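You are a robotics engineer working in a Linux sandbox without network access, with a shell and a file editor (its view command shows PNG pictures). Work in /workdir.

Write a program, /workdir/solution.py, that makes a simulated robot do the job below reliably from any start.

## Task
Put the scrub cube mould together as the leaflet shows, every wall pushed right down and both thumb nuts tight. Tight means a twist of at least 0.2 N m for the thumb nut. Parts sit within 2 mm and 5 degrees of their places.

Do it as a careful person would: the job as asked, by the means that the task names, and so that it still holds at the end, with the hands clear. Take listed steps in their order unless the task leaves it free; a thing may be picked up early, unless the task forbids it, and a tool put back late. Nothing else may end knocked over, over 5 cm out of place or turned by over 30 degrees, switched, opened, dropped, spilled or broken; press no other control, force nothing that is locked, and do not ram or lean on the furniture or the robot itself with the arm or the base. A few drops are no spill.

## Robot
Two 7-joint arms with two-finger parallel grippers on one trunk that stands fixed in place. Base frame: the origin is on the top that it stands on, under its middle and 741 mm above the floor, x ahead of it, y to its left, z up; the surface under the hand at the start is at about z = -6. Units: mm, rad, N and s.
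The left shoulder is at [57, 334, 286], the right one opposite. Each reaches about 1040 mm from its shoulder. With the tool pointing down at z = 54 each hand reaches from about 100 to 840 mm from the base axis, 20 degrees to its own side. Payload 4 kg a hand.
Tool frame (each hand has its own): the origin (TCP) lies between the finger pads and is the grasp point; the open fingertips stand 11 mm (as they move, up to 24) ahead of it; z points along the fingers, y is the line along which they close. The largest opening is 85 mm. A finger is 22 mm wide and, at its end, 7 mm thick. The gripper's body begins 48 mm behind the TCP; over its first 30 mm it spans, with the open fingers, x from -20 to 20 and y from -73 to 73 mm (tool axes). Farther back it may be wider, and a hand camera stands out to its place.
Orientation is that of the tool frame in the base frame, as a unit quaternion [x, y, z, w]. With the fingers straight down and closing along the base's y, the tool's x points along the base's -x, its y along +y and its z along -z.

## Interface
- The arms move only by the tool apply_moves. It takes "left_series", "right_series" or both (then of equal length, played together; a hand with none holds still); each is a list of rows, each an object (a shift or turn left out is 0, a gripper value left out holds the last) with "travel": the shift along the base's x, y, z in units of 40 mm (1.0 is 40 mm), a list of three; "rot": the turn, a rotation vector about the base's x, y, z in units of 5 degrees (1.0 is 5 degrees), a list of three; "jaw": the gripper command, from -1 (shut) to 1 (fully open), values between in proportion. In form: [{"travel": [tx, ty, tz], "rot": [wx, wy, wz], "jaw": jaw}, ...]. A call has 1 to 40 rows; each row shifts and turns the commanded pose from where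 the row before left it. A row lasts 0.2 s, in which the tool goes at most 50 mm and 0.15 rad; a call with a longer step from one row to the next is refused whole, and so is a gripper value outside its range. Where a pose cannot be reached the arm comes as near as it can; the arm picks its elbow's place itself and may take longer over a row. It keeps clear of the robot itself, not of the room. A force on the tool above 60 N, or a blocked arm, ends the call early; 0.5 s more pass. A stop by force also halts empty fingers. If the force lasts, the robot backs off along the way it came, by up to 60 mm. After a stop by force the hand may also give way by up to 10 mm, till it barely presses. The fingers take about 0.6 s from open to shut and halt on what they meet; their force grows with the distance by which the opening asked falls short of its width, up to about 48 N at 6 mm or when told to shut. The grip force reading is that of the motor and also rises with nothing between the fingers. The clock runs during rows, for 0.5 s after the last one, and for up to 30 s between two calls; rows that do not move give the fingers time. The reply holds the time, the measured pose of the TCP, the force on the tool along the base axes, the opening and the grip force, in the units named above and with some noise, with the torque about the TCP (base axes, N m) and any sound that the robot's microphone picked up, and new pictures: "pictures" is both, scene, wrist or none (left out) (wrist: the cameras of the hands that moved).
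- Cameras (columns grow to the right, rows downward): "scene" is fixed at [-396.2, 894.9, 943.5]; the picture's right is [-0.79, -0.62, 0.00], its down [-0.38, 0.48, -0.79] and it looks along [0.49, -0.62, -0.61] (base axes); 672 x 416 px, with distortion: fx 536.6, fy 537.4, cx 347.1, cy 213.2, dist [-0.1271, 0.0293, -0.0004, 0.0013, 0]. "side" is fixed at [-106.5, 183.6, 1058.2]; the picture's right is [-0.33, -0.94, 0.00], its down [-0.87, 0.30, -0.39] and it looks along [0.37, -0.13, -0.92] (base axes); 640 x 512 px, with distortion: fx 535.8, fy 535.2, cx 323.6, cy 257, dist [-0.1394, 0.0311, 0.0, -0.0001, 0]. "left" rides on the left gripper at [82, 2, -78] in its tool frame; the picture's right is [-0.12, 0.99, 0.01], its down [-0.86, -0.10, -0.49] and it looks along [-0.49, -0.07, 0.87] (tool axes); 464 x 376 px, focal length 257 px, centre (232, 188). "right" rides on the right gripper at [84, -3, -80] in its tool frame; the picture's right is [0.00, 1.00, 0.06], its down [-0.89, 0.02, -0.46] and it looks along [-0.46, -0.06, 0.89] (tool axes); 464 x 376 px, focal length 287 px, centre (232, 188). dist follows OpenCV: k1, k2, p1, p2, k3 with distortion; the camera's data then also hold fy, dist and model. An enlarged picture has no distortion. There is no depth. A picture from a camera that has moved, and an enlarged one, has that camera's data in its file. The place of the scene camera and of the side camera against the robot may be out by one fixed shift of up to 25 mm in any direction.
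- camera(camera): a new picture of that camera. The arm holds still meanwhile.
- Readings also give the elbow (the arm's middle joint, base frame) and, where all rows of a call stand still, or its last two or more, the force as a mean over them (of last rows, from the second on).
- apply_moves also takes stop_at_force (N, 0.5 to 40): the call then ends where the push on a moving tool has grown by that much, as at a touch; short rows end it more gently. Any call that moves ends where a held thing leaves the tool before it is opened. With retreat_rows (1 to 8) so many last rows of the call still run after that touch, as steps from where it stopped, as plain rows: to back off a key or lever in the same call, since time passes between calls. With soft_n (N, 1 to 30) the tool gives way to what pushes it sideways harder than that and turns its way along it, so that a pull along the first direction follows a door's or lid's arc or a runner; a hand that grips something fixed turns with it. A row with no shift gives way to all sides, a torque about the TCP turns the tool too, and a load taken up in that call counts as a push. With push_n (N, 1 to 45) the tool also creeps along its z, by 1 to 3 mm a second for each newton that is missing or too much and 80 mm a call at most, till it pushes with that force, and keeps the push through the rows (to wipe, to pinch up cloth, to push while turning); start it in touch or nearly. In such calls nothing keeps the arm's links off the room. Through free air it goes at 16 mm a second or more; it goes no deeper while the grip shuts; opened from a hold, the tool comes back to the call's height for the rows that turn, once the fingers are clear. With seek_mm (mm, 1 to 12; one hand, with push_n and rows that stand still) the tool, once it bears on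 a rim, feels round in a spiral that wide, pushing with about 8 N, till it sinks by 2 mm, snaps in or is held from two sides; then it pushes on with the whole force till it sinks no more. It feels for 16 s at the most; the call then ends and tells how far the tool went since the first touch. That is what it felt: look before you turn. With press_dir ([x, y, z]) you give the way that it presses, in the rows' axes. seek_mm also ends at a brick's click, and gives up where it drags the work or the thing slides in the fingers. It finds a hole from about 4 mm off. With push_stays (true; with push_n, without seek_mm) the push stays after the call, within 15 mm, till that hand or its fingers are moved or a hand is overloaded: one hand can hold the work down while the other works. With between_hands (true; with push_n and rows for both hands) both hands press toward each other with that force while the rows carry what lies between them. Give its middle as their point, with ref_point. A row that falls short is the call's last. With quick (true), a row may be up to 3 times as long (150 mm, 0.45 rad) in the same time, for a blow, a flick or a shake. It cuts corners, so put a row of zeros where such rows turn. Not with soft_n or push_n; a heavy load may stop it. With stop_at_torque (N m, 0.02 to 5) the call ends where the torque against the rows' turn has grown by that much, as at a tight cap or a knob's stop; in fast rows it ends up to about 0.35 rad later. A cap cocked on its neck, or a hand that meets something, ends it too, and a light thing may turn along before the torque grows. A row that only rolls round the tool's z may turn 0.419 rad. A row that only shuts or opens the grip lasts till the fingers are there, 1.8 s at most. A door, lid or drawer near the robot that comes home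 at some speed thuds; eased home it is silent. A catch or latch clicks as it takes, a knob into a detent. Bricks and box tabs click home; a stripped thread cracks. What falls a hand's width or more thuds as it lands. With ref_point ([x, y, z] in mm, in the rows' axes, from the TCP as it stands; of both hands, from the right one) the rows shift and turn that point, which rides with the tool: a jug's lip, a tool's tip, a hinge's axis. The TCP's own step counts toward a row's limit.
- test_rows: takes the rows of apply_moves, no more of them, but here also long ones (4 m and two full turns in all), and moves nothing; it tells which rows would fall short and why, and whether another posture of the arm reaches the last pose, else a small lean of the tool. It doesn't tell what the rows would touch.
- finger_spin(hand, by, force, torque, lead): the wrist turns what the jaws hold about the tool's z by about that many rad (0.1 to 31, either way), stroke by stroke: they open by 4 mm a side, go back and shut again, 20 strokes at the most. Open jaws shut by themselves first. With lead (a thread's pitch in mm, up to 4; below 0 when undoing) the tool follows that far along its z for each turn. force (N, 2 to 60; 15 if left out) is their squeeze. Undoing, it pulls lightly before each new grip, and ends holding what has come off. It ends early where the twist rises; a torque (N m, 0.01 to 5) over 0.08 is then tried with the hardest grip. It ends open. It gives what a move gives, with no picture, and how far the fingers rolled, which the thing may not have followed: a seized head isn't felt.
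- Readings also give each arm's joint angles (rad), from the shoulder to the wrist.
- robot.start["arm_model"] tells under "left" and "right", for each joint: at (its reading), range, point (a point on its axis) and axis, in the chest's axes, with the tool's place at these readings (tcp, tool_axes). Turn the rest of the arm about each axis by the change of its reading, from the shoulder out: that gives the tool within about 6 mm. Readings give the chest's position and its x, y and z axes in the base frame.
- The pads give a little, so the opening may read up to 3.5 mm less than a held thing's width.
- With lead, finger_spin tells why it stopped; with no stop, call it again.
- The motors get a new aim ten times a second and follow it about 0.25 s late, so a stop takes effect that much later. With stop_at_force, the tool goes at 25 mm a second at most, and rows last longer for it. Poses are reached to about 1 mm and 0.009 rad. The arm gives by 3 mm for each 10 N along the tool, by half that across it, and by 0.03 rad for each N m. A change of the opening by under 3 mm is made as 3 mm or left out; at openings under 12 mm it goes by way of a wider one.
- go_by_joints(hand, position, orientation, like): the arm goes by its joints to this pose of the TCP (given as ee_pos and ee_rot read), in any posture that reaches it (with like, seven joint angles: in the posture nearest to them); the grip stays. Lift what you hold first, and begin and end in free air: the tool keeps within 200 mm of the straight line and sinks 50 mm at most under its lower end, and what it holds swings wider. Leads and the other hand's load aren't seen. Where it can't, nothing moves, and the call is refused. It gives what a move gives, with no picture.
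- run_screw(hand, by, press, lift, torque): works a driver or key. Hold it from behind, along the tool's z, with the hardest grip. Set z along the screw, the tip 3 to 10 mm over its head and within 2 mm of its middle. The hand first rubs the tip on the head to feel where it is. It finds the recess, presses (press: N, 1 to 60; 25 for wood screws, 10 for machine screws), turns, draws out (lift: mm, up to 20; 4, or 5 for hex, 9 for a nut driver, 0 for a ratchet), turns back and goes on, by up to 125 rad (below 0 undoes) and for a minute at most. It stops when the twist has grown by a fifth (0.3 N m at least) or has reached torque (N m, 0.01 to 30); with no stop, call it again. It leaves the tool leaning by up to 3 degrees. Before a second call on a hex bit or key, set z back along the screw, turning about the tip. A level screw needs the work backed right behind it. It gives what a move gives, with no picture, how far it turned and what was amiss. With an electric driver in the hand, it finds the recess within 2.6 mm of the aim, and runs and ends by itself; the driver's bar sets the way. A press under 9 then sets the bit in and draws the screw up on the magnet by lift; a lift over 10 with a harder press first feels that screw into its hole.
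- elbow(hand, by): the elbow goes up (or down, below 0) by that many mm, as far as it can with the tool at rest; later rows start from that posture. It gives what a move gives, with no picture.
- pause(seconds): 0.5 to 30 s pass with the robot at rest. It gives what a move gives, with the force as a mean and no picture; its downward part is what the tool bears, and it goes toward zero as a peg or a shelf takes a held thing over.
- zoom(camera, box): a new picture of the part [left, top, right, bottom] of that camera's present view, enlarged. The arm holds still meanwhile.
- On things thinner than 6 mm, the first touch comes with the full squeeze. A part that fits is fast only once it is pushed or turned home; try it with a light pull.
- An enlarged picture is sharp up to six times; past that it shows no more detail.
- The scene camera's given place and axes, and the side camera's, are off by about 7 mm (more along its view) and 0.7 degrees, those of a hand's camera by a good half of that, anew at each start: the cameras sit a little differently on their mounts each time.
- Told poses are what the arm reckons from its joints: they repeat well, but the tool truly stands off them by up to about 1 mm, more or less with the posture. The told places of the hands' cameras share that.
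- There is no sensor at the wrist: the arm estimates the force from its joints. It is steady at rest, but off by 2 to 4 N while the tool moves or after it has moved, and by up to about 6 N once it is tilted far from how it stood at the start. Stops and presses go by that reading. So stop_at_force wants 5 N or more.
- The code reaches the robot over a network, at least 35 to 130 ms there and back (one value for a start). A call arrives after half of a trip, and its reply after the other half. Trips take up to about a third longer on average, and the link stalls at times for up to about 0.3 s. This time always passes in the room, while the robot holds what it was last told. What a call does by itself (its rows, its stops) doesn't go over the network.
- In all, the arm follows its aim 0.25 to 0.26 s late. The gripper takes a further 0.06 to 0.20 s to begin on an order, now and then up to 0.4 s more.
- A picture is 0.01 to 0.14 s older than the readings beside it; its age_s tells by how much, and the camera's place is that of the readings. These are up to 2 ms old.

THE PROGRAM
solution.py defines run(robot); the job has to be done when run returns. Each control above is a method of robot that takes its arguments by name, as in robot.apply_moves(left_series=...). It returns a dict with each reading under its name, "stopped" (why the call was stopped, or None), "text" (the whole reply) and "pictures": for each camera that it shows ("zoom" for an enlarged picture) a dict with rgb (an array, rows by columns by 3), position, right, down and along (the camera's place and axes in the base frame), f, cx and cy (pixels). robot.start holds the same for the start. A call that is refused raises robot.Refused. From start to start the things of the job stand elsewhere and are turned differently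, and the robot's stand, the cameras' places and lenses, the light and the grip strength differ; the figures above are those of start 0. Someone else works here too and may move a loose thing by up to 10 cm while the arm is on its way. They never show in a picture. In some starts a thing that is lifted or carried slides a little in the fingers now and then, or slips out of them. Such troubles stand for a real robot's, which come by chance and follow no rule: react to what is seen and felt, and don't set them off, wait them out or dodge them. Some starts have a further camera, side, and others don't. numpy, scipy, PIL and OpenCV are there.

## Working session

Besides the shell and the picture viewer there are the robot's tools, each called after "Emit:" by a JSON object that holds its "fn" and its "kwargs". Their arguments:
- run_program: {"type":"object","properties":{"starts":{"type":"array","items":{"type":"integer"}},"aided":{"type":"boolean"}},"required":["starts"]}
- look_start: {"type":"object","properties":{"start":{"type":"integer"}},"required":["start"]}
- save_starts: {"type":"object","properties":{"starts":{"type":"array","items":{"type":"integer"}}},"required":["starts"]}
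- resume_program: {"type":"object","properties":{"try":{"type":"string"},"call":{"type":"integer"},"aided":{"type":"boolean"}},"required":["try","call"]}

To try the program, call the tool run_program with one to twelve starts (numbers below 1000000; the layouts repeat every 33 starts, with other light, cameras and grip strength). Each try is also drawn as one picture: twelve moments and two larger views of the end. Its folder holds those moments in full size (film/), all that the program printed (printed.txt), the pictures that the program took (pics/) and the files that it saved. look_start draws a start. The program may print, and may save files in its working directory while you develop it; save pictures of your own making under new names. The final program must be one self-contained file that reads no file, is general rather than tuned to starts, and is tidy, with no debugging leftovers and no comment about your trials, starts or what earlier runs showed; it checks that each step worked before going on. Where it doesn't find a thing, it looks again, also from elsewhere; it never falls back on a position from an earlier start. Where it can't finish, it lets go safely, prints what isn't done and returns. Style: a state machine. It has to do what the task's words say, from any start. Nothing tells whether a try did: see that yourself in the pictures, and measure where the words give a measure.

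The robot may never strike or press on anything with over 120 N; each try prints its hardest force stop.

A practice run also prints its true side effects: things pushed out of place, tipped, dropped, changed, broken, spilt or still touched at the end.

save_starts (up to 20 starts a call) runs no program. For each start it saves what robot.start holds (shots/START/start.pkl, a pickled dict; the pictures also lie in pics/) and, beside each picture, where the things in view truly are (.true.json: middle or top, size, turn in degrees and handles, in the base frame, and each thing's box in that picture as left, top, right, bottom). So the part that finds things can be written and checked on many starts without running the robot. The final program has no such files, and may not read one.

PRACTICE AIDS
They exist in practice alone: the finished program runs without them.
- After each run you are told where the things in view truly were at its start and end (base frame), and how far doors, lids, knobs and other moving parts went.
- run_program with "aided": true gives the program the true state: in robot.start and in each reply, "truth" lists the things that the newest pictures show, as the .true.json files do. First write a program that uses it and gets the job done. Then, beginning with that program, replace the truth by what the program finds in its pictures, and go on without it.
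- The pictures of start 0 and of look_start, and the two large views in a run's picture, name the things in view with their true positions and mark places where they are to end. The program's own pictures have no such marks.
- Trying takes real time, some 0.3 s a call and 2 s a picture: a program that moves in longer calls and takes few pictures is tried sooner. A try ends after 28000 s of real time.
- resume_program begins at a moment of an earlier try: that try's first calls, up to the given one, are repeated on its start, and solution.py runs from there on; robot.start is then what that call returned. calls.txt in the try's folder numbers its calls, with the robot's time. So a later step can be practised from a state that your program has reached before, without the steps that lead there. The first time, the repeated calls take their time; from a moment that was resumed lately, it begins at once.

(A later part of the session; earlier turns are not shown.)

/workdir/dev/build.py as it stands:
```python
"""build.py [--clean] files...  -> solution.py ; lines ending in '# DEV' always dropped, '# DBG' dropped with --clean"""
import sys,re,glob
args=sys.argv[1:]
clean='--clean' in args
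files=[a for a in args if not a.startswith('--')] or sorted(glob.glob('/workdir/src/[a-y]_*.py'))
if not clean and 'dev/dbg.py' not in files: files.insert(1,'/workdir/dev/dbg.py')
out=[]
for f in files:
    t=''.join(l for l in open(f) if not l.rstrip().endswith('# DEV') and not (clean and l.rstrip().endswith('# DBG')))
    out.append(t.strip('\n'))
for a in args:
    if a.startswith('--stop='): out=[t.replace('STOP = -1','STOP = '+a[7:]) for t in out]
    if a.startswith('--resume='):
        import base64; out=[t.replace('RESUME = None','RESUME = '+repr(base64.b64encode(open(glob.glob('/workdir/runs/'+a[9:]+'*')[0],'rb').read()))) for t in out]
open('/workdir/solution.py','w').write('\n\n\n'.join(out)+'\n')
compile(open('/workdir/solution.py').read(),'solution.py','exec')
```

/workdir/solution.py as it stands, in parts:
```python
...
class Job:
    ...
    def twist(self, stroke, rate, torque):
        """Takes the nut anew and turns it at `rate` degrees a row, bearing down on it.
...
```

```bash
cd /workdir && cat src/h_plan.py
```

```text
from g_scene import *  # DEV


# ------------------------------------------------------------------- grips

PAD_DEPTH = 10.0    # from the fingertip to the middle of the pad's end


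def tilt_cost(rise):
    """What it costs to work with a tool whose z has this upward part."""
    return np.where(rise < -0.45, 4 * (1 + rise), np.inf)


class Grips:
    """Ways to hold a part across one width: tool frames in the part's frame, and what each one costs."""

    def __init__(self, part, width, play, attitudes, pads):
        self.width, self.opening = width, width + play
        back = shift(0, 0, PAD_DEPTH - tip_of(width))
        frames = np.array([shift(*pad[:3]) @ attitude @ back for pad in pads for attitude in attitudes])
        room = clearance(self.sweep(frames), part.boxes(), 6).min(1)
        for slip in (-3, 3):
            room *= clearance(hand_at(shift(slip, 0, 0) @ frames, width - 16)[:, :2], part.boxes()).max(1) < -2.2
        self.frames = frames[room > 1]
        self.costs = np.repeat([pad[3] for pad in pads], len(attitudes))[room > 1] + 2 / room[room > 1]
        ups, heights = np.split(part.resting_frames()[:, :, 2].reshape(-1, 4).T, [3])
        lowest = (corners_of(hand_at(self.frames, self.opening)) @ ups).min((1, 2)) + heights
        righting = 10 if part.shape is NUT else 4      # what it costs to turn it up by a quarter later on
        to_table = tilt_cost(self.frames[:, :3, 2] @ ups) + righting * (1 - ups[2])
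        self.regrip_costs = 8 + to_table.min(1, initial=2.5 * righting, where=lowest > 0)

    def sweep(self, frames):
        """Boxes round the hand as it comes to each frame."""
        return np.concatenate([hand_at(frames @ shift(0, 0, -back), self.opening) for back in (0, 20, 45)], -3)


def across_edges(height, thickness, askew, beyond):
    """The width and the attitudes of grips on a plate's two long edges, whose pads reach so far beyond its back."""
    cosine, sine = np.cos(rad(askew)), np.sin(rad(askew))
    attitudes = []
    for roll, lean, flip in product({askew, -askew, 180 + askew, 180 - askew}, range(-40, 41, 10), (0, 180)):
        corner = PAD_DEPTH * np.cos(rad(lean)) + 11 * abs(np.sin(rad(lean)))
        depth = (height * sine + thickness * cosine) / 2 + beyond - corner
        attitudes.append(spin(X, roll - 90) @ shift(0, 0, depth) @ spin(Y, lean) @ spin(Z, flip))
    return height * cosine + thickness * sine, attitudes


@cache
def grips_for(shape, size):
    """All grips on a shape. A pad is given by the place of its end's middle, and a cost."""
    about_y = [spin(Y, angle) for angle in range(0, 360, 10)]
    across_y = [attitude @ spin(Z, flip) for attitude in about_y for flip in (0, 180)]
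    if shape is NUT:
        width, middle = 2 * NUT_RADIUS * size, (COLLAR + NUT_HEIGHT) * size / 2
        all_round = np.array([spin(Z, twist) @ attitude for twist in range(0, 360, 30) for attitude in about_y])
        kinds = [(width, all_round @ shift(0, 0, -back), [(0, 0, middle + rise, cost) for rise, cost in costs.items()])
                 for back, costs in ((0, {7: 0.3, 3: 0, 0: 0.2}), (5, {0: 0.6, -4: 0.8, -6.5: 1, -8.5: 1.4}))]
    else:
        (end, face, _), top = shape.boxes[:, 1].max(0) * size, (48 if shape in (SIDE, LONG) else RIM) * size
        face = min(face, 4 * size)
        xs = [x * size for x in (18, 33, 42, 50, 68) if x * size < end - 5] + [end - 4, end + 4]
        xs += [0] + [-x for x in xs]
        on_faces = [(x, 0, z, 0.02 * abs(x) + 0.1 * (PAD_DEPTH - depth))
                    for x in xs for depth in (PAD_DEPTH, 2) for z in (top - depth, depth)]
        if shape is CROSS:
            on_faces += [(0, 0, top + 16 * size + rise, cost) for rise, cost in ((-3, -0.5), (0, 0))]
        kinds = [(2 * face, across_y, on_faces)]
        for askew, beyond in product((0, 10), (-1.4, -0.8, 6)):
            kinds.append((*across_edges(top, 2 * face, askew, beyond),
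                          [(x, 0, top / 2, 1 + 0.01 * abs(x) + 0.1 * askew - min(beyond, 0))
                           for x in xs if abs(x) > 30 * size]))
        on_tab = {END: [(0, y, top + rise, 0.03 * (y + 3 * rise - 9)) for y in (17, 20, 24, 28) for rise in (-3, 1, 4, 6)],
                  CROSS: [(0, y, top + rise, 0.15 * (rise + abs(y))) for y in (-6, 0, 6) for rise in (12.5, 16, 19)]}
        if shape in on_tab:
            kinds.append((32 * size, spin(Z, 90) @ across_y, on_tab[shape]))
    part = Thing(shape, pose(), size)
    return [Grips(part, width, play, attitudes, pads) for width, attitudes, pads in kinds for play in (12, 7)]


# ---------------------------------------------------------------- planning

# The arms keep low over the far side of the table, and off the robot's trunk and shoulders.
KEEP_OUT = place(pose(), [[(380, -2000, 605), (900, 2000, 900)], [(640, -2000, 0), (900, 2000, 900)],
                          [(-300, 640, 0), (190, 2000, 330)], [(-105, -34, 50), (62, 34, 108)],
                          [(-60, -25, 100), (18, 30, 300)], [(-300, -60, 300), (0, 150, 900)],
                          [(8, 278, -20), (112, 382, 6)], [(8, -382, -20), (112, -278, 6)]]
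                 + rod(0, 0, 54, -20, 50) + rod(60, 330, 49, 0, 335) + rod(60, -330, 49, 0, 335))
CLUTTER = 80.0      # nothing but the leaflet stands higher than this over the table
CARRY_HEIGHT = CLUTTER + 22
STANDOFF = 60.0
HOVER = 8.0         # how high over the mould the fingertips start to feel for it
PROP_SPOTS = [(104, 48, 0), (END_X, WALL_Y, RIM), (CELL_X, WALL_Y, RIM)]    # where a hand may hold the mould down
STROKES = (120, 80, 45)     # degrees by which the wrist turns a nut at a time, as the room allows


class Grasp:
    """One arm's grip on one part."""

    def __init__(self, cost, arm, part, grips, index):
        self.cost, self.arm, self.part, self.grips = cost, arm, part, grips
        self.grip, self.width, self.opening = grips.frames[index], grips.width, grips.opening
        self.troubles = 0       # how often something has gone wrong with the part in this grasp

    @property
    def frame(self):
        """The tool frame on the part as it now lies."""
        return self.part.frame @ self.grip

    @property
    def shallow(self):
        """Whether only the very ends of the pads get at the part."""
        return clearance(hand_at(self.frame @ shift(0, 0, -4), self.width - 16)[:2], self.part.boxes()).max() > -1


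class Planner:
    """Chooses grips and takes the arms through free air."""

    def __init__(self, arms, scene):
        self.arms, self.scene = arms, scene
        self.rests = {arm: arm.postures(tool_down((280, 600 * arm.side, 240), 170 * arm.side))[0][0] for arm in arms}

    def other(self, arm):
        return self.arms[arm is self.arms[0]]

    def obstacles(self, arm, posture=None, floor=0.0, but=None):
        """What an arm must not touch, with the other arm as it is or in the given posture."""
        other, scene = self.other(arm), self.scene
        ground = [[(-500, -2000, -100), (900, 2000, scene.table + floor)]]
        if not scene.leaflet:
            ground.append([(440, -2000, 0), (900, 2000, 200)])
        return joined([KEEP_OUT, place(pose(), ground), boxes_of(scene.things(), but),
                       *other.body(other.joints if posture is None else posture, shoulder=True)])

    def travel(self, arm, posture):
        if arm.effort(posture) > 0.01:
            arm.travel(posture, self.obstacles(arm, floor=CLUTTER))

    def go(self, arm, frame):
        for caution in (1.0, 0.3):
            q, good = arm.postures(frame, self.obstacles(arm), caution)
            if good[0]:
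                return self.travel(arm, q[0])
        raise Trouble(f"the {arm.name} arm cannot reach its goal")

    def park(self, arm):
        if gap(arm.tool, arm.kinematics.frames(self.rests[arm])[0])[0] > 10:
            self.travel(arm, self.rests[arm])

    def standoff(self, frames):
        """The tool frames drawn back along the fingers till the hand is over everything."""
        lowest = corners_of(hand_at(frames, 40))[..., 2].min((-1, -2))
        back = np.maximum((self.scene.table + CARRY_HEIGHT - lowest) / np.maximum(-frames[..., 2, 2], 0.4), STANDOFF)
        result = frames.copy()
        result[..., :3, 3] -= back[..., None] * frames[..., :3, 2]
        return result

    def way_cost(self, arm, ways, opening, obstacles):
        """What it costs to pass through each row of tool frames: more where it is narrow, endless where it is barred."""
        room, last = np.full(len(ways), 6.0), None
        for frames in np.swapaxes(ways, 0, 1):
            alive = room > 0.5
            if alive.any():
                room[alive] = np.minimum(room[alive], clearance(hand_at(frames[alive], opening), obstacles, 6).min(1))
            alive, q = room > 0.5, np.zeros((len(ways), 7))
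            if alive.any():
                q[alive], good = arm.postures(frames[alive], obstacles)
                room[alive] *= good & (last is None or np.abs(q - last)[alive].max(1) < 1.2)
            last = q
        return np.where(room > 0.5, 2 / np.maximum(room, 0.5), np.inf)

    def work_cost(self, arm, frames, opening, swing=(), but=None):
        """What it costs to come to each tool frame, to lift from it and to roll the tool by each `swing` there."""
        cost = tilt_cost(frames[:, 2, 2])
        frames = frames[np.isfinite(cost)]
        ways = [frames, frames @ shift(0, 0, -20), self.standoff(frames), shift(0, 0, CARRY_HEIGHT) @ frames,
                shift(0, 0, 20) @ frames] + [frames @ spin(Z, angle) for angle in swing]
        obstacles = self.obstacles(arm, self.rests[self.other(arm)], but=but)
        cost[np.isfinite(cost)] += self.way_cost(arm, np.stack(ways, 1), opening, obstacles)
        return cost

    def seat_costs(self, arm, seat, grips, opening):
        """What it costs to set a part into its seat: a row for each grip, a column for each way round."""
        frames = shift(0, 0, 5 * (seat.shape is NUT)) @ seat.frames(self.scene.mould) @ grips[:, None]
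        return self.work_cost(arm, frames.reshape(-1, 4, 4), opening).reshape(frames.shape[:2])

    def choose_spin(self, nut, seat):
        """How to turn a nut that stands on its stud: a grasp from straight above, its stroke, and the free hand's prop."""
        grips, options = grips_for(NUT, nut.size)[0], []
        upright = np.nonzero(grips.frames[:, 2, 3] > grips.frames[:, 2, 3].max() - 0.01)[0]
        frames = seat.frames(self.scene.mould)[0] @ grips.frames[upright]
        for arm, stroke in product(self.arms, STROKES):
            swing = np.array([-1, -2, -1, 1, 2]) * stroke / 4
            costs = grips.costs[upright] + self.work_cost(arm, frames, grips.opening, swing) + 120 / stroke
            for i in np.argsort(costs)[:min(3, np.isfinite(costs).sum())]:
                options.append((Grasp(costs[i], arm, nut, grips, upright[i]), stroke, frames[i]))
        if not options:
            raise Trouble("no hand has room to turn the nut")
        options.sort(key=lambda option: option[0].cost)
        for grasp, stroke, frame in options:
            prop = self.choose_prop(grasp.arm, frame, stroke)
            if prop is not None:
                return grasp, stroke, prop
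        return *options[0][:2], None

    def choose_prop(self, worker, frame, stroke):
        """The tool frame from which the free hand can press on the mould while the worker turns a nut, or None."""
        arm, mould = self.other(worker), self.scene.mould
        turning = [frame @ spin(Z, roll) for roll in np.linspace(-stroke, stroke, 5) / 2] + [self.standoff(frame)]
        swept = worker.postures(turning, self.obstacles(worker, self.rests[arm]))[0]
        far = np.sign((mould.frame - frame)[:3, 3] @ mould.frame[:3, 0])
        spots = mould.at([(x * far, y * side, z) for x, y, z in PROP_SPOTS for side in (-1, 1)]) + HOVER * Z
        frames = np.array([tool_down(spot, yaw, lean) @ shift(11 * np.sign(lean), 0, -tip_of(0))
                           for spot, yaw, lean in product(spots, range(0, 360, 15), (-45, -30, -15, 15, 30, 45))])
        ways, obstacles = np.stack([frames, self.standoff(frames)], 1), self.obstacles(arm, swept)
        costs = self.way_cost(arm, ways, 0, obstacles)
        ways, costs = ways[np.isfinite(costs)], costs[np.isfinite(costs)]
        if not len(ways):
            return None
        bodies = arm.body(arm.postures(ways, obstacles)[0])
        room = clearance(bodies, joined(worker.body(swept)), 100).reshape(len(ways), -1).min(1)
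        costs += np.where(room > 40, 300 / np.maximum(room, 1), np.inf) + tilt_cost(ways[:, 0, 2, 2])
        costs -= 0.02 * norm((ways[:, 0] - frame)[:, :2, 3], axis=1)
        return ways[costs.argmin(), 0] if costs.min() < np.inf else None

    def choose_grasp(self, parts, seat, whim):
        """The best way to pick up one of the parts for the seat, or None. `whim` lets other ways win now and then."""
        best, mould = None, self.scene.mould
        over_mould = place(mould.frame, [np.array([(-115, -60, 0), (115, 60, 100)]) * mould.size])
        for part in parts:
            spare = 40.0 * (clearance(part.boxes(), over_mould).min() > 0)
            for grips, arm in product(grips_for(part.shape, part.size), self.arms):
                costs = spare + grips.costs + self.work_cost(arm, part.frame @ grips.frames, grips.opening, but=part)
                costs += whim * CHANCE.random(len(costs))
                costs[costs >= (best.cost if best else np.inf)] = np.inf
                open_ = np.isfinite(costs)
                onward = self.seat_costs(arm, seat, grips.frames[open_], grips.opening).min(1)
                costs[open_] += np.minimum(onward, grips.regrip_costs[open_])
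                if costs.min() < (best.cost if best else np.inf):
                    best = Grasp(costs.min(), arm, part, grips, costs.argmin())
        return best

    def choose_push(self, part, count=2000):
        """An arm, and the two tool frames between which its shut fingers push a part toward free table."""
        others = joined([KEEP_OUT, boxes_of(self.scene.things(), but=part)])
        points = CHANCE.choice(part.points(), count) - CHANCE.uniform(2.3, 4, (count, 1)) * Z
        ways = unit(CHANCE.normal(size=(count, 3)) * (1, 1, 0))
        lengths = np.outer(CHANCE.uniform(25, 110, count), (0, 0.05, 0.2, 0.4, 0.6, 0.8, 1))
        room = np.array([[clearance(part.boxes() + np.outer((0, 0, 0, length, 0), way), others, 25).min() for length in row]
                         for way, row in zip(ways, lengths)])
        levers = np.abs(np.cross(points - part.middle(), ways)[:, 2])
        astray = np.abs((part.middle() + lengths[:, -1:] * ways)[:, :2] - (300, 0)) - (140, 550)
        costs = 0.1 * levers - 0.3 * room[:, -1] - 0.01 * lengths[:, -1] + 0.2 * np.maximum(astray, 0).sum(1)
        free = np.nonzero(room.min(1) > np.minimum(room[:, 0], 0) - 1)[0]
        frames = np.reshape([tool_down(points[i] + length * ways[i], *attitude) @ shift(0, 0, -tip_of(0))
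                             for i, attitude in zip(free, CHANCE.integers((0, -2), (24, 3), (count, 2)) * 15)
                             for length in (-20, *lengths[i, 2:] - 8)], (-1, 6, 4, 4))
        costs = np.array([costs[free] + np.max([self.work_cost(arm, frames[:, k], 0, but=part if k else None)
                                                for k in range(6)], 0) for arm in self.arms])
        if not np.isfinite(costs).any():
            raise Trouble(f"no hand reaches the {part.shape.kind}")
        arm, best = np.unravel_index(costs.argmin(), costs.shape)
        return self.arms[arm], frames[best, 0], frames[best, -1]

    def choose_rest(self, held, seat):
        """The frame in which to leave a held part on free table, so that a new grip gets it nearer to its seat."""
        arm, shape, size, options = held.arm, held.part.shape, held.part.size, []
        obstacles = joined([KEEP_OUT, boxes_of(self.scene.things())])
        spots = grid((200, 441), (-300, 401), 30, self.scene.table)
        for ways, tipping in zip(held.part.resting_frames(), shape.rests.values()):
            lying = ways[(ways @ held.grip)[:, 2, 2].argmin()]
            frames = np.array([shift(*spot) @ spin(Z, yaw) @ lying for spot in spots for yaw in CHANCE.uniform(0, 360, 12)])
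            room = clearance(place(frames @ spin(X, tipping / 2), shape.boxes * size), obstacles, 60).min(1)
            frames, room = frames[room > 25], room[room > 25]
            costs = self.work_cost(arm, shift(0, 0, 3) @ frames @ inv(arm.hold), held.opening)
            costs += 60 / room + CHANCE.random(len(room))
            for i in np.argsort(costs)[:min(6, np.isfinite(costs).sum())]:
                onward = self.choose_grasp([Thing(shape, frames[i] @ spin(X, tipping), size)], seat, 0)
                options.append((costs[i] + abs(tipping) / 20 + (onward.cost if onward else 99), frames[i]))
        if not options:
            raise Trouble(f"there is no place to lay the {shape.kind} down")
        return min(options, key=lambda option: option[0])[1]

    def choose_handover(self, held, seat, whim):
        """The other arm's grasp on a held part, and the part's frame in the air for the handover; else None."""
        giver, taker, part = held.arm, self.other(held.arm), held.part
        grip, options = inv(giver.hold), []
        for grips in grips_for(part.shape, part.size):
            room = clearance(grips.sweep(grips.frames), held.grips.sweep(grip), 30).min(1)
            room *= grips.frames[:, :3, 2] @ grip[:3, 2] > -0.3
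            costs = grips.costs + np.where(room > 3, 60 / np.maximum(room, 1), np.inf) + whim * CHANCE.random(len(room))
            costs[np.isfinite(costs)] += self.seat_costs(taker, seat, grips.frames[np.isfinite(costs)], grips.opening).min(1)
            options += [Grasp(costs[i], taker, part, grips, i) for i in np.argsort(costs)[:6] if costs[i] < np.inf]
        for grasp in sorted(options, key=lambda option: option.cost):
            frame = self.meeting_frame({giver: grip, taker: grasp.grip})
            if frame is not None:
                return grasp, frame
        return None

    def meeting_frame(self, grips):
        """A frame in the air at which both arms can hold a part by their grips, or None."""
        frames = np.tile(np.eye(4), (10000, 1, 1))
        frames[:, :3, :3] = Rotation.from_quat(CHANCE.normal(size=(len(frames), 4))).as_matrix()
        frames[:, :3, 3] = CHANCE.uniform((260, -60, 150), (340, 60, 220), (len(frames), 3))
        costs = frames[:, 2, 3] / 200
        for arm, grip in grips.items():
            costs += 3 * norm((frames @ grip)[:, :3, 2] - unit(np.array([0, -arm.side, -1.0])), axis=1) ** 2
        frames = frames[np.argsort(costs)[:200]]
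        good, bodies = True, []
        for arm, grip in grips.items():
            ways = np.stack([frames @ grip, frames @ grip @ shift(0, 0, -2 * STANDOFF)], 1)
            obstacles = self.obstacles(arm, self.rests[self.other(arm)], CLUTTER)
            obstacles[:, 4] += 20
            good &= np.isfinite(self.way_cost(arm, ways, WIDE_OPEN, obstacles))
            bodies.append(arm.links(arm.postures(ways[:, 0])[0]))
        return next((frames[i] for i in np.nonzero(good)[0] if clearance(bodies[0][i], bodies[1][i]).min() >= 30), None)

    def views_of(self, arm, points, distance, radius, count):
        """Pictures of some points and what lies round them, from several sides."""
        if not self.other(arm).load:
            self.park(self.other(arm))
        if not arm.load:
            arm.set_jaws(WIDE_OPEN)
        target, screens = points.mean(0), self.obstacles(arm)
        q, _, sights = arm.vantages(target, distance, self.obstacles(arm, floor=CLUTTER))
        costs, views = 6 * np.maximum(sights[:, 2] + 0.8, 0) + 0.5 * CHANCE.random(len(q)), []
        costs += [4 * hidden(points, target - distance * sight, screens).mean() for sight in sights]
        for _ in range(count + 3 if len(q) else 0):
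            best = (costs + arm.effort(q)).argmin()
            costs += 5 * np.maximum(0.65 - norm(sights - sights[best], axis=1), 0)
            with suppress(NoWay):
                self.travel(arm, q[best])
                views.append(arm.look(np.r_[points, target + np.insert(circle(0, 0, radius, 8), 2, 0, 1)]))
            if len(views) == count:
                return views
        raise Trouble(f"the {arm.name} arm cannot get a view")
```

```bash
cd /workdir && cat src/c_shapes.py
```

```text
from b_kin import *  # DEV


# ------------------------------------------------------------------ shapes

LIGHT, DARK, PURPLE, YELLOW = range(4)


class Shape:
    """A solid of prisms at its nominal size: faces to draw, edge points to fit, boxes to hit."""

    def __init__(self, kind, colour, period=180):
        self.kind, self.colour = kind, colour
        self.period = period                # the turn about z after which it looks the same
        self.rests = {}                     # turns about x in which it can be left on a table, and how far it then tips
        self.faces = []
        self.edges = np.zeros((0, 5, 3))    # point, tangent, two face normals, colour
        self.boxes = np.zeros((0, 2, 3))    # lowest and highest corner

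    def edge(self, a, b, first, second, colour):
        count = max(1, int(norm(b - a) / 2.5))
        points = a + (np.arange(count)[:, None] + 0.5) / count * (b - a)
        rest = [unit(np.cross(first, second)), first, second, [colour] * 3]
        self.edges = np.concatenate([self.edges, [[point] + rest for point in points]])

    def prism(self, outline, axis, low, high, hole=False, colour=None):
        """An outline in the two other axes, drawn out along `axis` from `low` to `high`."""
        outline, way = np.array(outline, float), np.eye(3)[axis]
        colour = self.colour if colour is None else colour
        under, over = np.insert(outline, axis, low, 1), np.insert(outline, axis, high, 1)
        sense = np.sign(np.cross(under, np.roll(under, -1, 0)).sum(0) @ way) * (-1 if hole else 1)
        normals = sense * unit(np.cross(np.roll(under, -1, 0) - under, way))
        if not hole:
            self.faces += [under, over]
        for i, normal in enumerate(normals):
            j = (i + 1) % len(outline)
            self.edge(under[i], under[j], -way, normal, colour)
            self.edge(over[i], over[j], way, normal, colour)
            if not hole:
                self.faces.append(np.array([under[i], under[j], over[j], over[i]]))
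                if (under[j] - under[i]) @ normals[i - 1] < 0:
                    self.edge(under[i], over[i], normal, normals[i - 1], colour)

    def box(self, low, high):
        self.boxes = np.concatenate([self.boxes, [[low, high]]])

    def absorb(self, other, frame):
        """Makes another shape, set square into this one, a part of it."""
        edges = other.edges.copy()
        edges[:, 0], edges[:, 1:4] = apply(frame, edges[:, 0]), edges[:, 1:4] @ frame[:3, :3].T
        self.edges = np.concatenate([self.edges, edges])
        self.faces += [apply(frame, face) for face in other.faces]
        self.boxes = np.concatenate([self.boxes, np.sort(apply(frame, other.boxes), 1)])
        self.period = 360


def rectangle(x0, x1, y0, y1):
    return [(x0, y0), (x1, y0), (x1, y1), (x0, y1)]


def circle(x, y, radius, count=24):
    angles = np.arange(count) * 2 * np.pi / count
    return np.c_[np.cos(angles), np.sin(angles)] * radius / np.cos(np.pi / count) + (x, y)


def rod(x, y, radius, low, high):
    """Three boxes that stand for an upright cylinder."""
    halves = radius * np.array([(0.96, 0.4), (0.73, 0.73), (0.4, 0.96)])
    return [[(x - a, y - b, low), (x + a, y + b, high)] for a, b in halves]


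WIDE, NARROW = 4.4, 2.4     # half widths of the slots for walls and for dividers
WALL_Y, CELL_X, END_X, STUD_X = 37.0, 33.0, 68.0, 94.0
GROOVE_DEPTH, NOTCH_DEPTH, CHAMFER = 8.0, 20.4, 1.6
BASE_HEIGHT, RIM, SLEEVE_TOP, STUD_TOP = 20.0, 40.0, 32.0, 54.0
BOARD_HEIGHT = 8.0
NUT_RADIUS, NUT_HEIGHT, COLLAR = 13.5, 16.0, 5.0


def make_base():
    shape = Shape("mould", LIGHT)
    shape.prism(rectangle(-115, 115, -60, 60), 2, -BASE_HEIGHT, 0)
    shape.box((-115, -60, -BASE_HEIGHT), (115, 60, -GROOVE_DEPTH))
    lands = [-60, 60]
    for y, width, length in ((-WALL_Y, WIDE, 85.4), (0, NARROW, 63.4), (WALL_Y, WIDE, 85.4)):
        shape.prism(rectangle(-length, length, y - width, y + width), 2, -GROOVE_DEPTH, 0, hole=True)
        lands += [y - width, y + width]
    for y0, y1 in np.sort(lands).reshape(-1, 2):
        shape.box((-115, y0, -BASE_HEIGHT), (115, y1, 0))
    for x in (-STUD_X, STUD_X):
        shape.prism(circle(x, 0, 6), 2, 0, SLEEVE_TOP)
        shape.box((x - 5, -5, 0), (x + 5, 5, SLEEVE_TOP))
        shape.box((x - 3, -3, 0), (x + 3, 3, STUD_TOP))
    shape.edges = shape.edges[shape.edges[:, 2, 2] > 0.5]
    return shape


def make_plate(kind, colour, size, notches, from_top, handle=0.0):
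    """A notched plate: x along it, y through it, z up from the middle of its lower edge."""
    shape, c = Shape(kind, colour), CHAMFER
    shape.rests = {roll: 90 - roll for roll in (45, 70, 90, 110, 135)}
    end, face, height = size[0] / 2, size[1] / 2, size[2]
    outline = [(-end, c), (c - end, 0)]
    for x, half in notches:
        outline += [(x - half - c, 0), (x - half, c), (x - half, NOTCH_DEPTH),
                    (x + half, NOTCH_DEPTH), (x + half, c), (x + half + c, 0)]
    outline += [(end - c, 0), (end, c), (end, height - c), (end - c, height)]
    if handle:
        outline += [(handle, height), (handle, height + handle), (-handle, height + handle), (-handle, height)]
        shape.box((-handle, -face, height - c), (handle, face, height + handle))
    outline = np.array(outline + [(c - end, height), (-end, height - c)])
    shape.box((c / 2 - end, -face, NOTCH_DEPTH), (end - c / 2, face, height - c / 2))
    teeth = [c / 2 - end] + [x + side * half for x, half in notches for side in (-1, 1)] + [end - c / 2]
    for a, b in zip(teeth[::2], teeth[1::2]):
        shape.box((a, -face, c), (b, face, NOTCH_DEPTH + c))
    if from_top:
        outline[:, 1] = height - outline[:, 1]
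        shape.boxes[:, :, 2] = height - shape.boxes[:, ::-1, 2]
    shape.prism(outline, 1, -face, face)
    return shape


def make_end_wall():
    shape = make_plate("end wall", PURPLE, (106, 8, RIM), [(-WALL_Y, WIDE), (WALL_Y, WIDE)], False)
    shape.period, shape.rests = 360, {-43: 0, -8: -35, 90: 0, 180: 0}
    shape.prism(rectangle(-16, 16, 4, 38), 2, SLEEVE_TOP, RIM)
    shape.prism(circle(0, STUD_X - END_X, 3.5, 12), 2, SLEEVE_TOP, RIM, hole=True)
    for x0, x1, y0, y1 in ((-16, 16, 0, 22.5), (-16, 16, 29.5, 38), (-16, -3, 0, 38), (3, 16, 0, 38)):
        shape.box((x0, y0, SLEEVE_TOP), (x1, y1, RIM))
    x, y, z = shape.edges[:, 0].T
    shape.edges = shape.edges[~((np.abs(x) < 16.1) & np.isclose(y, 4) & (z > SLEEVE_TOP - 0.1))]
    return shape


def make_nut():
    shape = Shape("thumb nut", YELLOW, 15)
    shape.rests = {0: 0, 90: 0, 180: 0}
    shape.prism(circle(0, 0, NUT_RADIUS, 32), 2, COLLAR, NUT_HEIGHT, colour=DARK)
    shape.prism(circle(0, 0, 7.8), 2, 0, COLLAR)
    shape.prism(circle(0, 0, 7.8), 2, 10, NUT_HEIGHT)
    shape.prism(circle(0, 0, 3.4, 12), 2, 0, NUT_HEIGHT, hole=True)
    x, y, z = shape.edges[:, 0].T
    shape.edges = shape.edges[(np.hypot(x, y) > 10) | (z <= COLLAR) | (z == NUT_HEIGHT)]
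    for low, high in rod(0, 0, NUT_RADIUS - 0.6, COLLAR, NUT_HEIGHT):
        shape.box(low, high)
    shape.box((-5, -5, 0), (5, 5, NUT_HEIGHT))
    return shape


def make_board(kind, length, width, slots, pegs=()):
    """A board with pairs of rails across it, between which the parts are meant to stand."""
    shape = Shape(kind, DARK, 360)
    blocks = [((-length / 2, -width / 2, 0), (length / 2, width / 2, BOARD_HEIGHT))]
    for x, half, reach in slots:
        blocks += [((a, -reach, BOARD_HEIGHT), (a + 4, reach, 18)) for a in (x - half - 4.4, x + half + 0.4)]
    for low, high in blocks:
        shape.prism(rectangle(low[0], high[0], low[1], high[1]), 2, low[2], high[2], colour=LIGHT if low[2] else DARK)
        shape.box(low, high)
    for x in pegs:
        shape.box((x - 5.5, -5.5, 0), (x + 5.5, 5.5, 40))
    shape.edges = shape.edges[(shape.edges[:, 2, 2] > 0.5) | (shape.edges[:, 0, 2] == 0)]
    return shape


def make_leaflet():
    """The leaflet's face from the middle of its foot, with a margin, and the stand behind it."""
    shape = Shape("leaflet", LIGHT, 360)
    shape.prism(rectangle(-210, 210, 0, 297), 2, -1, 0)
    shape.box((-220, 0, -120), (220, 305, 10))
    return shape


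CELL_NOTCHES = [(-CELL_X, NARROW), (0, NARROW), (CELL_X, NARROW)]
SIDE = make_plate("side wall", PURPLE, (170, 8, 48), [(-END_X, WIDE)] + CELL_NOTCHES + [(END_X, WIDE)], True)
LONG = make_plate("long divider", YELLOW, (126, 4, 48), CELL_NOTCHES, True)
CROSS = make_plate("cross divider", YELLOW, (106, 4, RIM), [(-WALL_Y, WIDE), (0, NARROW), (WALL_Y, WIDE)], False, 16)
END = make_end_wall()
NUT = make_nut()
BOARDS = (make_board("wall board", 190, 200, [(-15, NARROW, 53), (30, WIDE, 75), (75, WIDE, 75)]),
          make_board("divider board", 260, 140, [(-110, NARROW, 49), (-65, NARROW, 49), (-20, NARROW, 49),
                                                 (25, WIDE, 49), (90, WIDE, 49)], (51, 116)))
LEAFLET = make_leaflet()
LEAFLET_LEAN = 62
DRAWINGS = np.array([(-152, 62, 0), (-52, 60, 0), (50, 78, 0), (151, 64, 0), (-52, 200, 0), (48, 195, 0), (148, 195, 0)])


class Thing:
    """A shape at its place and size."""

    def __init__(self, shape, frame, size):
        self.shape, self.frame, self.size = shape, frame, size

    def at(self, points):
        """Base-frame places of nominal points of the shape."""
        return apply(self.frame, np.asarray(points, float) * self.size)

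    def boxes(self):
        return place(self.frame, self.shape.boxes * self.size)

    def points(self):
        return self.at(self.shape.edges[:, 0])

    def corners(self, margin=0.0):
        """The corners of a box round it all."""
        ends = self.shape.boxes.reshape(-1, 3) * self.size
        return corners_of(place(self.frame, [[ends.min(0) - margin, ends.max(0) + margin]]))[0]

    def middle(self):
        return self.corners().mean(0)

    def offset_from(self, frame):
        """How far it is from lying at the frame (mm and degrees), whichever way round it looks the same."""
        local = inv(frame) @ self.frame
        period = self.shape.period
        twist = abs((heading(local[:3, 0]) + period / 2) % period - period / 2) if period >= 180 else 0
        distance = norm(self.middle() - Thing(self.shape, frame, self.size).middle())
        return distance, max(twist, deg(np.arccos(np.clip(local[2, 2], -1, 1))))

    def lies_like(self, other):
        distance, angle = self.offset_from(other.frame)
        return distance < 5 and angle < 14

    def stood_upright(self):
        upright = Thing(self.shape, spin(Z, heading(self.frame[:3, 0])), self.size)
        upright.frame = moved(upright.frame, self.middle() - upright.middle())
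        return upright

    def resting_frames(self):
        """How it can be left on a table at the origin: a row for each rest, a column for each way round."""
        frames = np.array([[spin(X, roll) @ spin(Z, twist) for twist in range(0, 360, self.shape.period)]
                           for roll in self.shape.rests])
        for row in frames:
            lying = Thing(self.shape, row[0], self.size)
            row[:, :3, 3] = -np.r_[lying.middle()[:2], lying.points()[:, 2].min()]
        return frames

    def overlaps(self, others):
        """Whether it reaches into other things. Their pins do not count, since a nut may stand on one."""
        boxes = boxes_of(others)
        return clearance(self.boxes(), boxes[np.median(boxes[:, 4], axis=1) > 3.5], 0).min() < -1.5


def boxes_of(things, but=None):
    return joined(thing.boxes() for thing in things if thing is not but)


class Seat:
    """Where a part belongs on the base, and the heights over that at which it can catch on its way down."""

    def __init__(self, shape, position, yaw, *catches):
        self.shape, self.local = shape, shift(*position) @ spin(Z, yaw)
        self.entry = max(catches)
        self.caught = 0.63 * min(catches)   # a part that stays higher than this has not gone in

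    def frames(self, mould):
        """The part's frames there, one for each way round that fits."""
        frame = mould.frame @ pose(self.local[:3, :3], self.local[:3, 3] * mould.size)
        return np.array([frame @ spin(Z, twist) for twist in range(0, 360, self.shape.period)])

    def part_in(self, mould, height=0.0):
        """The part as it stands there, or so high over it."""
        return Thing(self.shape, moved(self.frames(mould)[0], height * Z), mould.size)


# The steps of the leaflet, in their order.
SEATS = ([Seat(SIDE, (0, y, -GROOVE_DEPTH), 0, GROOVE_DEPTH) for y in (-WALL_Y, WALL_Y)]
         + [Seat(LONG, (0, 0, -GROOVE_DEPTH), 0, GROOVE_DEPTH)]
         + [Seat(CROSS, (x, 0, 0), 90, RIM, RIM - NOTCH_DEPTH) for x in (0, -CELL_X, CELL_X)]
         + [Seat(END, (side * END_X, 0, 0), -90 * side, RIM, RIM - NOTCH_DEPTH) for side in (-1, 1)]
         + [Seat(NUT, (x, 0, RIM), 0, STUD_TOP - RIM) for x in (-STUD_X, STUD_X)])


def tip_of(opening):
    """How far the fingertips stand ahead of the TCP: they swing on links."""
    return np.sqrt(57.5 ** 2 - (opening / 2 - 5.7) ** 2) - 33.2


def finger_boxes(opening):
    """The gripper's moving parts in the tool frame, the two pads first."""
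    pad, tip = opening / 2, tip_of(opening)
    knuckle = 63 + pad / 4
    steps = [(11, 0, 7, 0, 38), (9, 0, 12.5, 8.5, 38), (20, 1, 35, 38, 52), (20, 1, (30 + knuckle - pad) / 2, 52, 70)]
    boxes = [[(-x, side * (pad + inner), tip - back), (x, side * (pad + outer), tip - front)]
             for x, inner, outer, front, back in steps for side in (-1, 1)]
    return np.array(boxes + [[(-20, -knuckle, -100), (20, knuckle, -44)]])
```

```bash
cd /workdir && head -3 src/a_geom.py && python - <<'EOF'
p='/workdir/src/a_geom.py'
t=open(p).read()
doc='''"""Puts the scrub cube mould together: side walls, long divider, cross dividers, end walls, thumb nuts.

The hands' cameras find each part by fitting the edges of its model to their pictures. A planner chooses a grip
that suits both the part's place and its seat, by way of the table or the other hand where no single grip does.
Each part is lined up by sight, pushed home by feel and looked at again; the nuts are turned until the wrist
measures their twist. The state machine is the class Job, at the end of this file.

Lengths are in mm. A frame is a 4 x 4 matrix, in the robot's base frame unless it is said otherwise.
"""
'''
if not t.startswith('"""'):
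    open(p,'w').write(doc+t)
EOF
python dev/build.py --clean && wc solution.py && grep -nE 'note\(|DBG|DEV|checkpoint|RESUME|record\(|open\(|pickle|truth' solution.py; awk 'length>120{print FILENAME": "FNR": "length}' solution.py; diff -r src dev/src_032
```

```text
from collections import Counter, deque
from contextlib import suppress
from enum import Enum
  2089  12963 107337 solution.py
solution.py: 390: 121
solution.py: 967: 121
solution.py: 1194: 124
solution.py: 1241: 124
solution.py: 1320: 123
solution.py: 1406: 121
solution.py: 1435: 123
solution.py: 1496: 124
solution.py: 1519: 124
solution.py: 1539: 125
solution.py: 1696: 125
solution.py: 2034: 127
diff -r src/a_geom.py dev/src_032/a_geom.py
1,9d0
< """Puts the scrub cube mould together: side walls, long divider, cross dividers, end walls, thumb nuts.
< 
< The hands' cameras find each part by fitting the edges of its model to their pictures. A planner chooses a grip
< that suits both the part's place and its seat, by way of the table or the other hand where no single grip does.
< Each part is lined up by sight, pushed home by feel and looked at again; the nuts are turned until the wrist
< measures their twist. The state machine is the class Job, at the end of this file.
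< 
< Lengths are in mm. A frame is a 4 x 4 matrix, in the robot's base frame unless it is said otherwise.
< """
diff -r src/i_job.py dev/src_032/i_job.py
52c52
<             except (Trouble, ValueError) as trouble:
---
>             except Trouble as trouble:
261,266c261,268
<         """Leaves the part on free table, for a new grip."""
<         down = self.planner.choose_rest(self.grasp, self.seat) @ inv(self.arm.hold)
<         self.planner.park(self.helper)
<         self.planner.go(self.arm, moved(down, CARRY_HEIGHT * Z))
<         self.set_down()
<         note("laid", self.part.middle(), "up", self.part.frame[2, 2])  # DBG
---
>         """Leaves the part on the table, for a new grip."""
>         arm = self.arm
>         down = self.planner.choose_rest(self.grasp, self.seat) @ inv(arm.hold)
>         self.planner.park(self.planner.other(arm))
>         self.planner.go(arm, moved(down, CARRY_HEIGHT * Z))
>         arm.feel(moved(down, -10 * Z), force=8)
>         self.part.frame, arm.load = arm.tool @ arm.hold, None
>         note("laid", arm.tool[:3, 3] - down[:3, 3], self.part.middle(), "up", self.part.frame[2, 2])  # DBG
268,275d269
<         return State.FIND
< 
<     def set_down(self):
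<         """Lowers the held part till something bears it, and lets go."""
<         arm, part = self.arm, self.part
<         part.frame = arm.tool @ arm.hold
<         arm.feel(moved(arm.tool, (self.scene.table - part.points()[:, 2].min() - 10) * Z), force=8)
<         part.frame, arm.load = arm.tool @ arm.hold, None
276a271
>         return State.FIND
395c390
<         if self.visits[State.STEADY] > self.visits[State.SCREW]:
---
>         if self.visits[State.STEADY] - self.visits[State.SCREW] > 1:
520,523c515,516
<         for let_go in (self.lay_down, self.set_down):
<             if self.grasp and self.arm.load:
<                 with suppress(Trouble):
<                     let_go()
---
>         if self.grasp and self.arm.load:
>             self.lay_down()
```

```bash
cd /workdir && cat > dev/lint.py <<'EOF'
import ast,re,builtins,symtable
src=open('/workdir/solution.py').read()
tree=ast.parse(src)
words=re.findall(r'[A-Za-z_][A-Za-z_0-9]*',re.sub(r'#.*','',src))
from collections import Counter
c=Counter(words)
for n in ast.walk(tree):
    if isinstance(n,(ast.FunctionDef,ast.ClassDef)) and c[n.name]<2 and not n.name.startswith('__') and c[n.name.upper()]<1: print('unused def',n.name,n.lineno)
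    if isinstance(n,ast.Attribute) and isinstance(n.ctx,ast.Store) and c[n.attr]<2: print('unused attr',n.attr,n.lineno)
top=symtable.symtable(src,'s','exec')
glob={s.get_name() for s in top.get_symbols() if s.is_assigned() or s.is_imported() or s.is_namespace()}
loads={n.id for n in ast.walk(tree) if isinstance(n,ast.Name) and isinstance(n.ctx,ast.Load)}
print('unused globals',glob-loads)
def walk(t):
    for s in t.get_symbols():
        if s.is_global() and s.get_name() not in glob and not hasattr(builtins,s.get_name()): print('undefined',s.get_name(),t.get_name())
    for ch in t.get_children(): walk(ch)
walk(top)
for f in ast.walk(tree):
    if isinstance(f,ast.FunctionDef):
        st={n.id for n in ast.walk(f) if isinstance(n,ast.Name) and isinstance(n.ctx,ast.Store)}|{a.arg for a in f.args.args}
        ld={n.id for n in ast.walk(f) if isinstance(n,ast.Name) and isinstance(n.ctx,ast.Load)}
        u=st-ld-{'_','self'}
        if u: print('unused local',f.name,u)
EOF
python dev/lint.py
```

```text
unused globals {'run'}
```

```bash
cd /workdir && for n in 390 967 1194 1241 1320 1406 1435 1496 1519 1539 1696 2034; do sed -n "$((n-1)),$((n+1))p" solution.py; echo --; done; cat dev/ed.py
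```

```text
LEAFLET_LEAN = 62
DRAWINGS = np.array([(-152, 62, 0), (-52, 60, 0), (50, 78, 0), (151, 64, 0), (-52, 200, 0), (48, 195, 0), (148, 195, 0)])

--
    def postures(self, frames, obstacles=joined([]), caution=1.0):
        """A posture for each frame, and whether it keeps the links off the obstacles and the joints off their limits."""
        frames = np.reshape(frames, (-1, 4, 4))
--
        for view in views:
            seen, = search(base.shape, base.size, [EdgeMap(view, base.shape, [])], spots, base.frame[None, :3, :3], True, 1)
            fit(seen, [view], Belief(seen, 30, 2), (5, 3, 1.5))
--
        for part in sorted(merits, key=merits.get, reverse=True):
            if merits[part] > 0 and part.points()[:, 2].min() > self.table - 3 and not part.overlaps(self.parts() + chosen):
                chosen.append(part)
--
                           for x in xs if abs(x) > 30 * size]))
        on_tab = {END: [(0, y, top + rise, 0.03 * (y + 3 * rise - 9)) for y in (17, 20, 24, 28) for rise in (-3, 1, 4, 6)],
                  CROSS: [(0, y, top + rise, 0.15 * (rise + abs(y))) for y in (-6, 0, 6) for rise in (12.5, 16, 19)]}
--
    def way_cost(self, arm, ways, opening, obstacles):
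        """What it costs to pass through each row of tool frames: more where it is narrow, endless where it is barred."""
        room, last = np.full(len(ways), 6.0), None
--
    def choose_spin(self, nut, seat):
        """How to turn a nut that stands on its stud: a grasp from straight above, its stroke, and the free hand's prop."""
        grips, options = grips_for(NUT, nut.size)[0], []
--
        lengths = np.outer(CHANCE.uniform(25, 110, count), (0, 0.05, 0.2, 0.4, 0.6, 0.8, 1))
        room = np.array([[clearance(part.boxes() + np.outer((0, 0, 0, length, 0), way), others, 25).min() for length in row]
                         for way, row in zip(ways, lengths)])
--
            lying = ways[(ways @ held.grip)[:, 2, 2].argmin()]
            frames = np.array([shift(*spot) @ spin(Z, yaw) @ lying for spot in spots for yaw in CHANCE.uniform(0, 360, 12)])
            room = clearance(place(frames @ spin(X, tipping / 2), shape.boxes * size), obstacles, 60).min(1)
--
            costs = grips.costs + np.where(room > 3, 60 / np.maximum(room, 1), np.inf) + whim * CHANCE.random(len(room))
            costs[np.isfinite(costs)] += self.seat_costs(taker, seat, grips.frames[np.isfinite(costs)], grips.opening).min(1)
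            options += [Grasp(costs[i], taker, part, grips, i) for i in np.argsort(costs)[:6] if costs[i] < np.inf]
--
            for station in STATIONS[arm.name]:
                tries = station + CHANCE.normal(0, (15, 25, 12, 5), (30, 4)) * np.linspace(self.troubles > 0, 2, 30)[:, None]
                q, good = arm.postures([tool_down((x, y, 270), yaw, lean) for x, y, yaw, lean in tries])
--
        self.scene.refind(mould, views, [part.boxes()])
        leaning = [Thing(part.shape, self.seat.part_in(mould, height).frame @ spin(X, lean), part.size) for lean in (0, -7, 7)]
        shares = [fit(guess, views, Belief(guess, 3, 3), (5, 3, 2, 1), [mould.boxes()]).share for guess in leaning]
--
def sub(f,a,b):
    f="/workdir/src/"+[n for n in __import__("os").listdir("/workdir/src") if n.startswith(f+"_")][0]
    s=open(f).read(); assert s.count(a)==1,(f,a,s.count(a)); open(f,"w").write(s.replace(a,b))
def span(f,a,b,new):
    """replace from the start of a up to (not including) b"""
    f="/workdir/src/"+[n for n in __import__("os").listdir("/workdir/src") if n.startswith(f+"_")][0]
    s=open(f).read(); assert s.count(a)==1,(f,a,s.count(a)); i=s.index(a); j=s.index(b,i+1) if b else len(s)
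    open(f,"w").write(s[:i]+new+s[j:])
```

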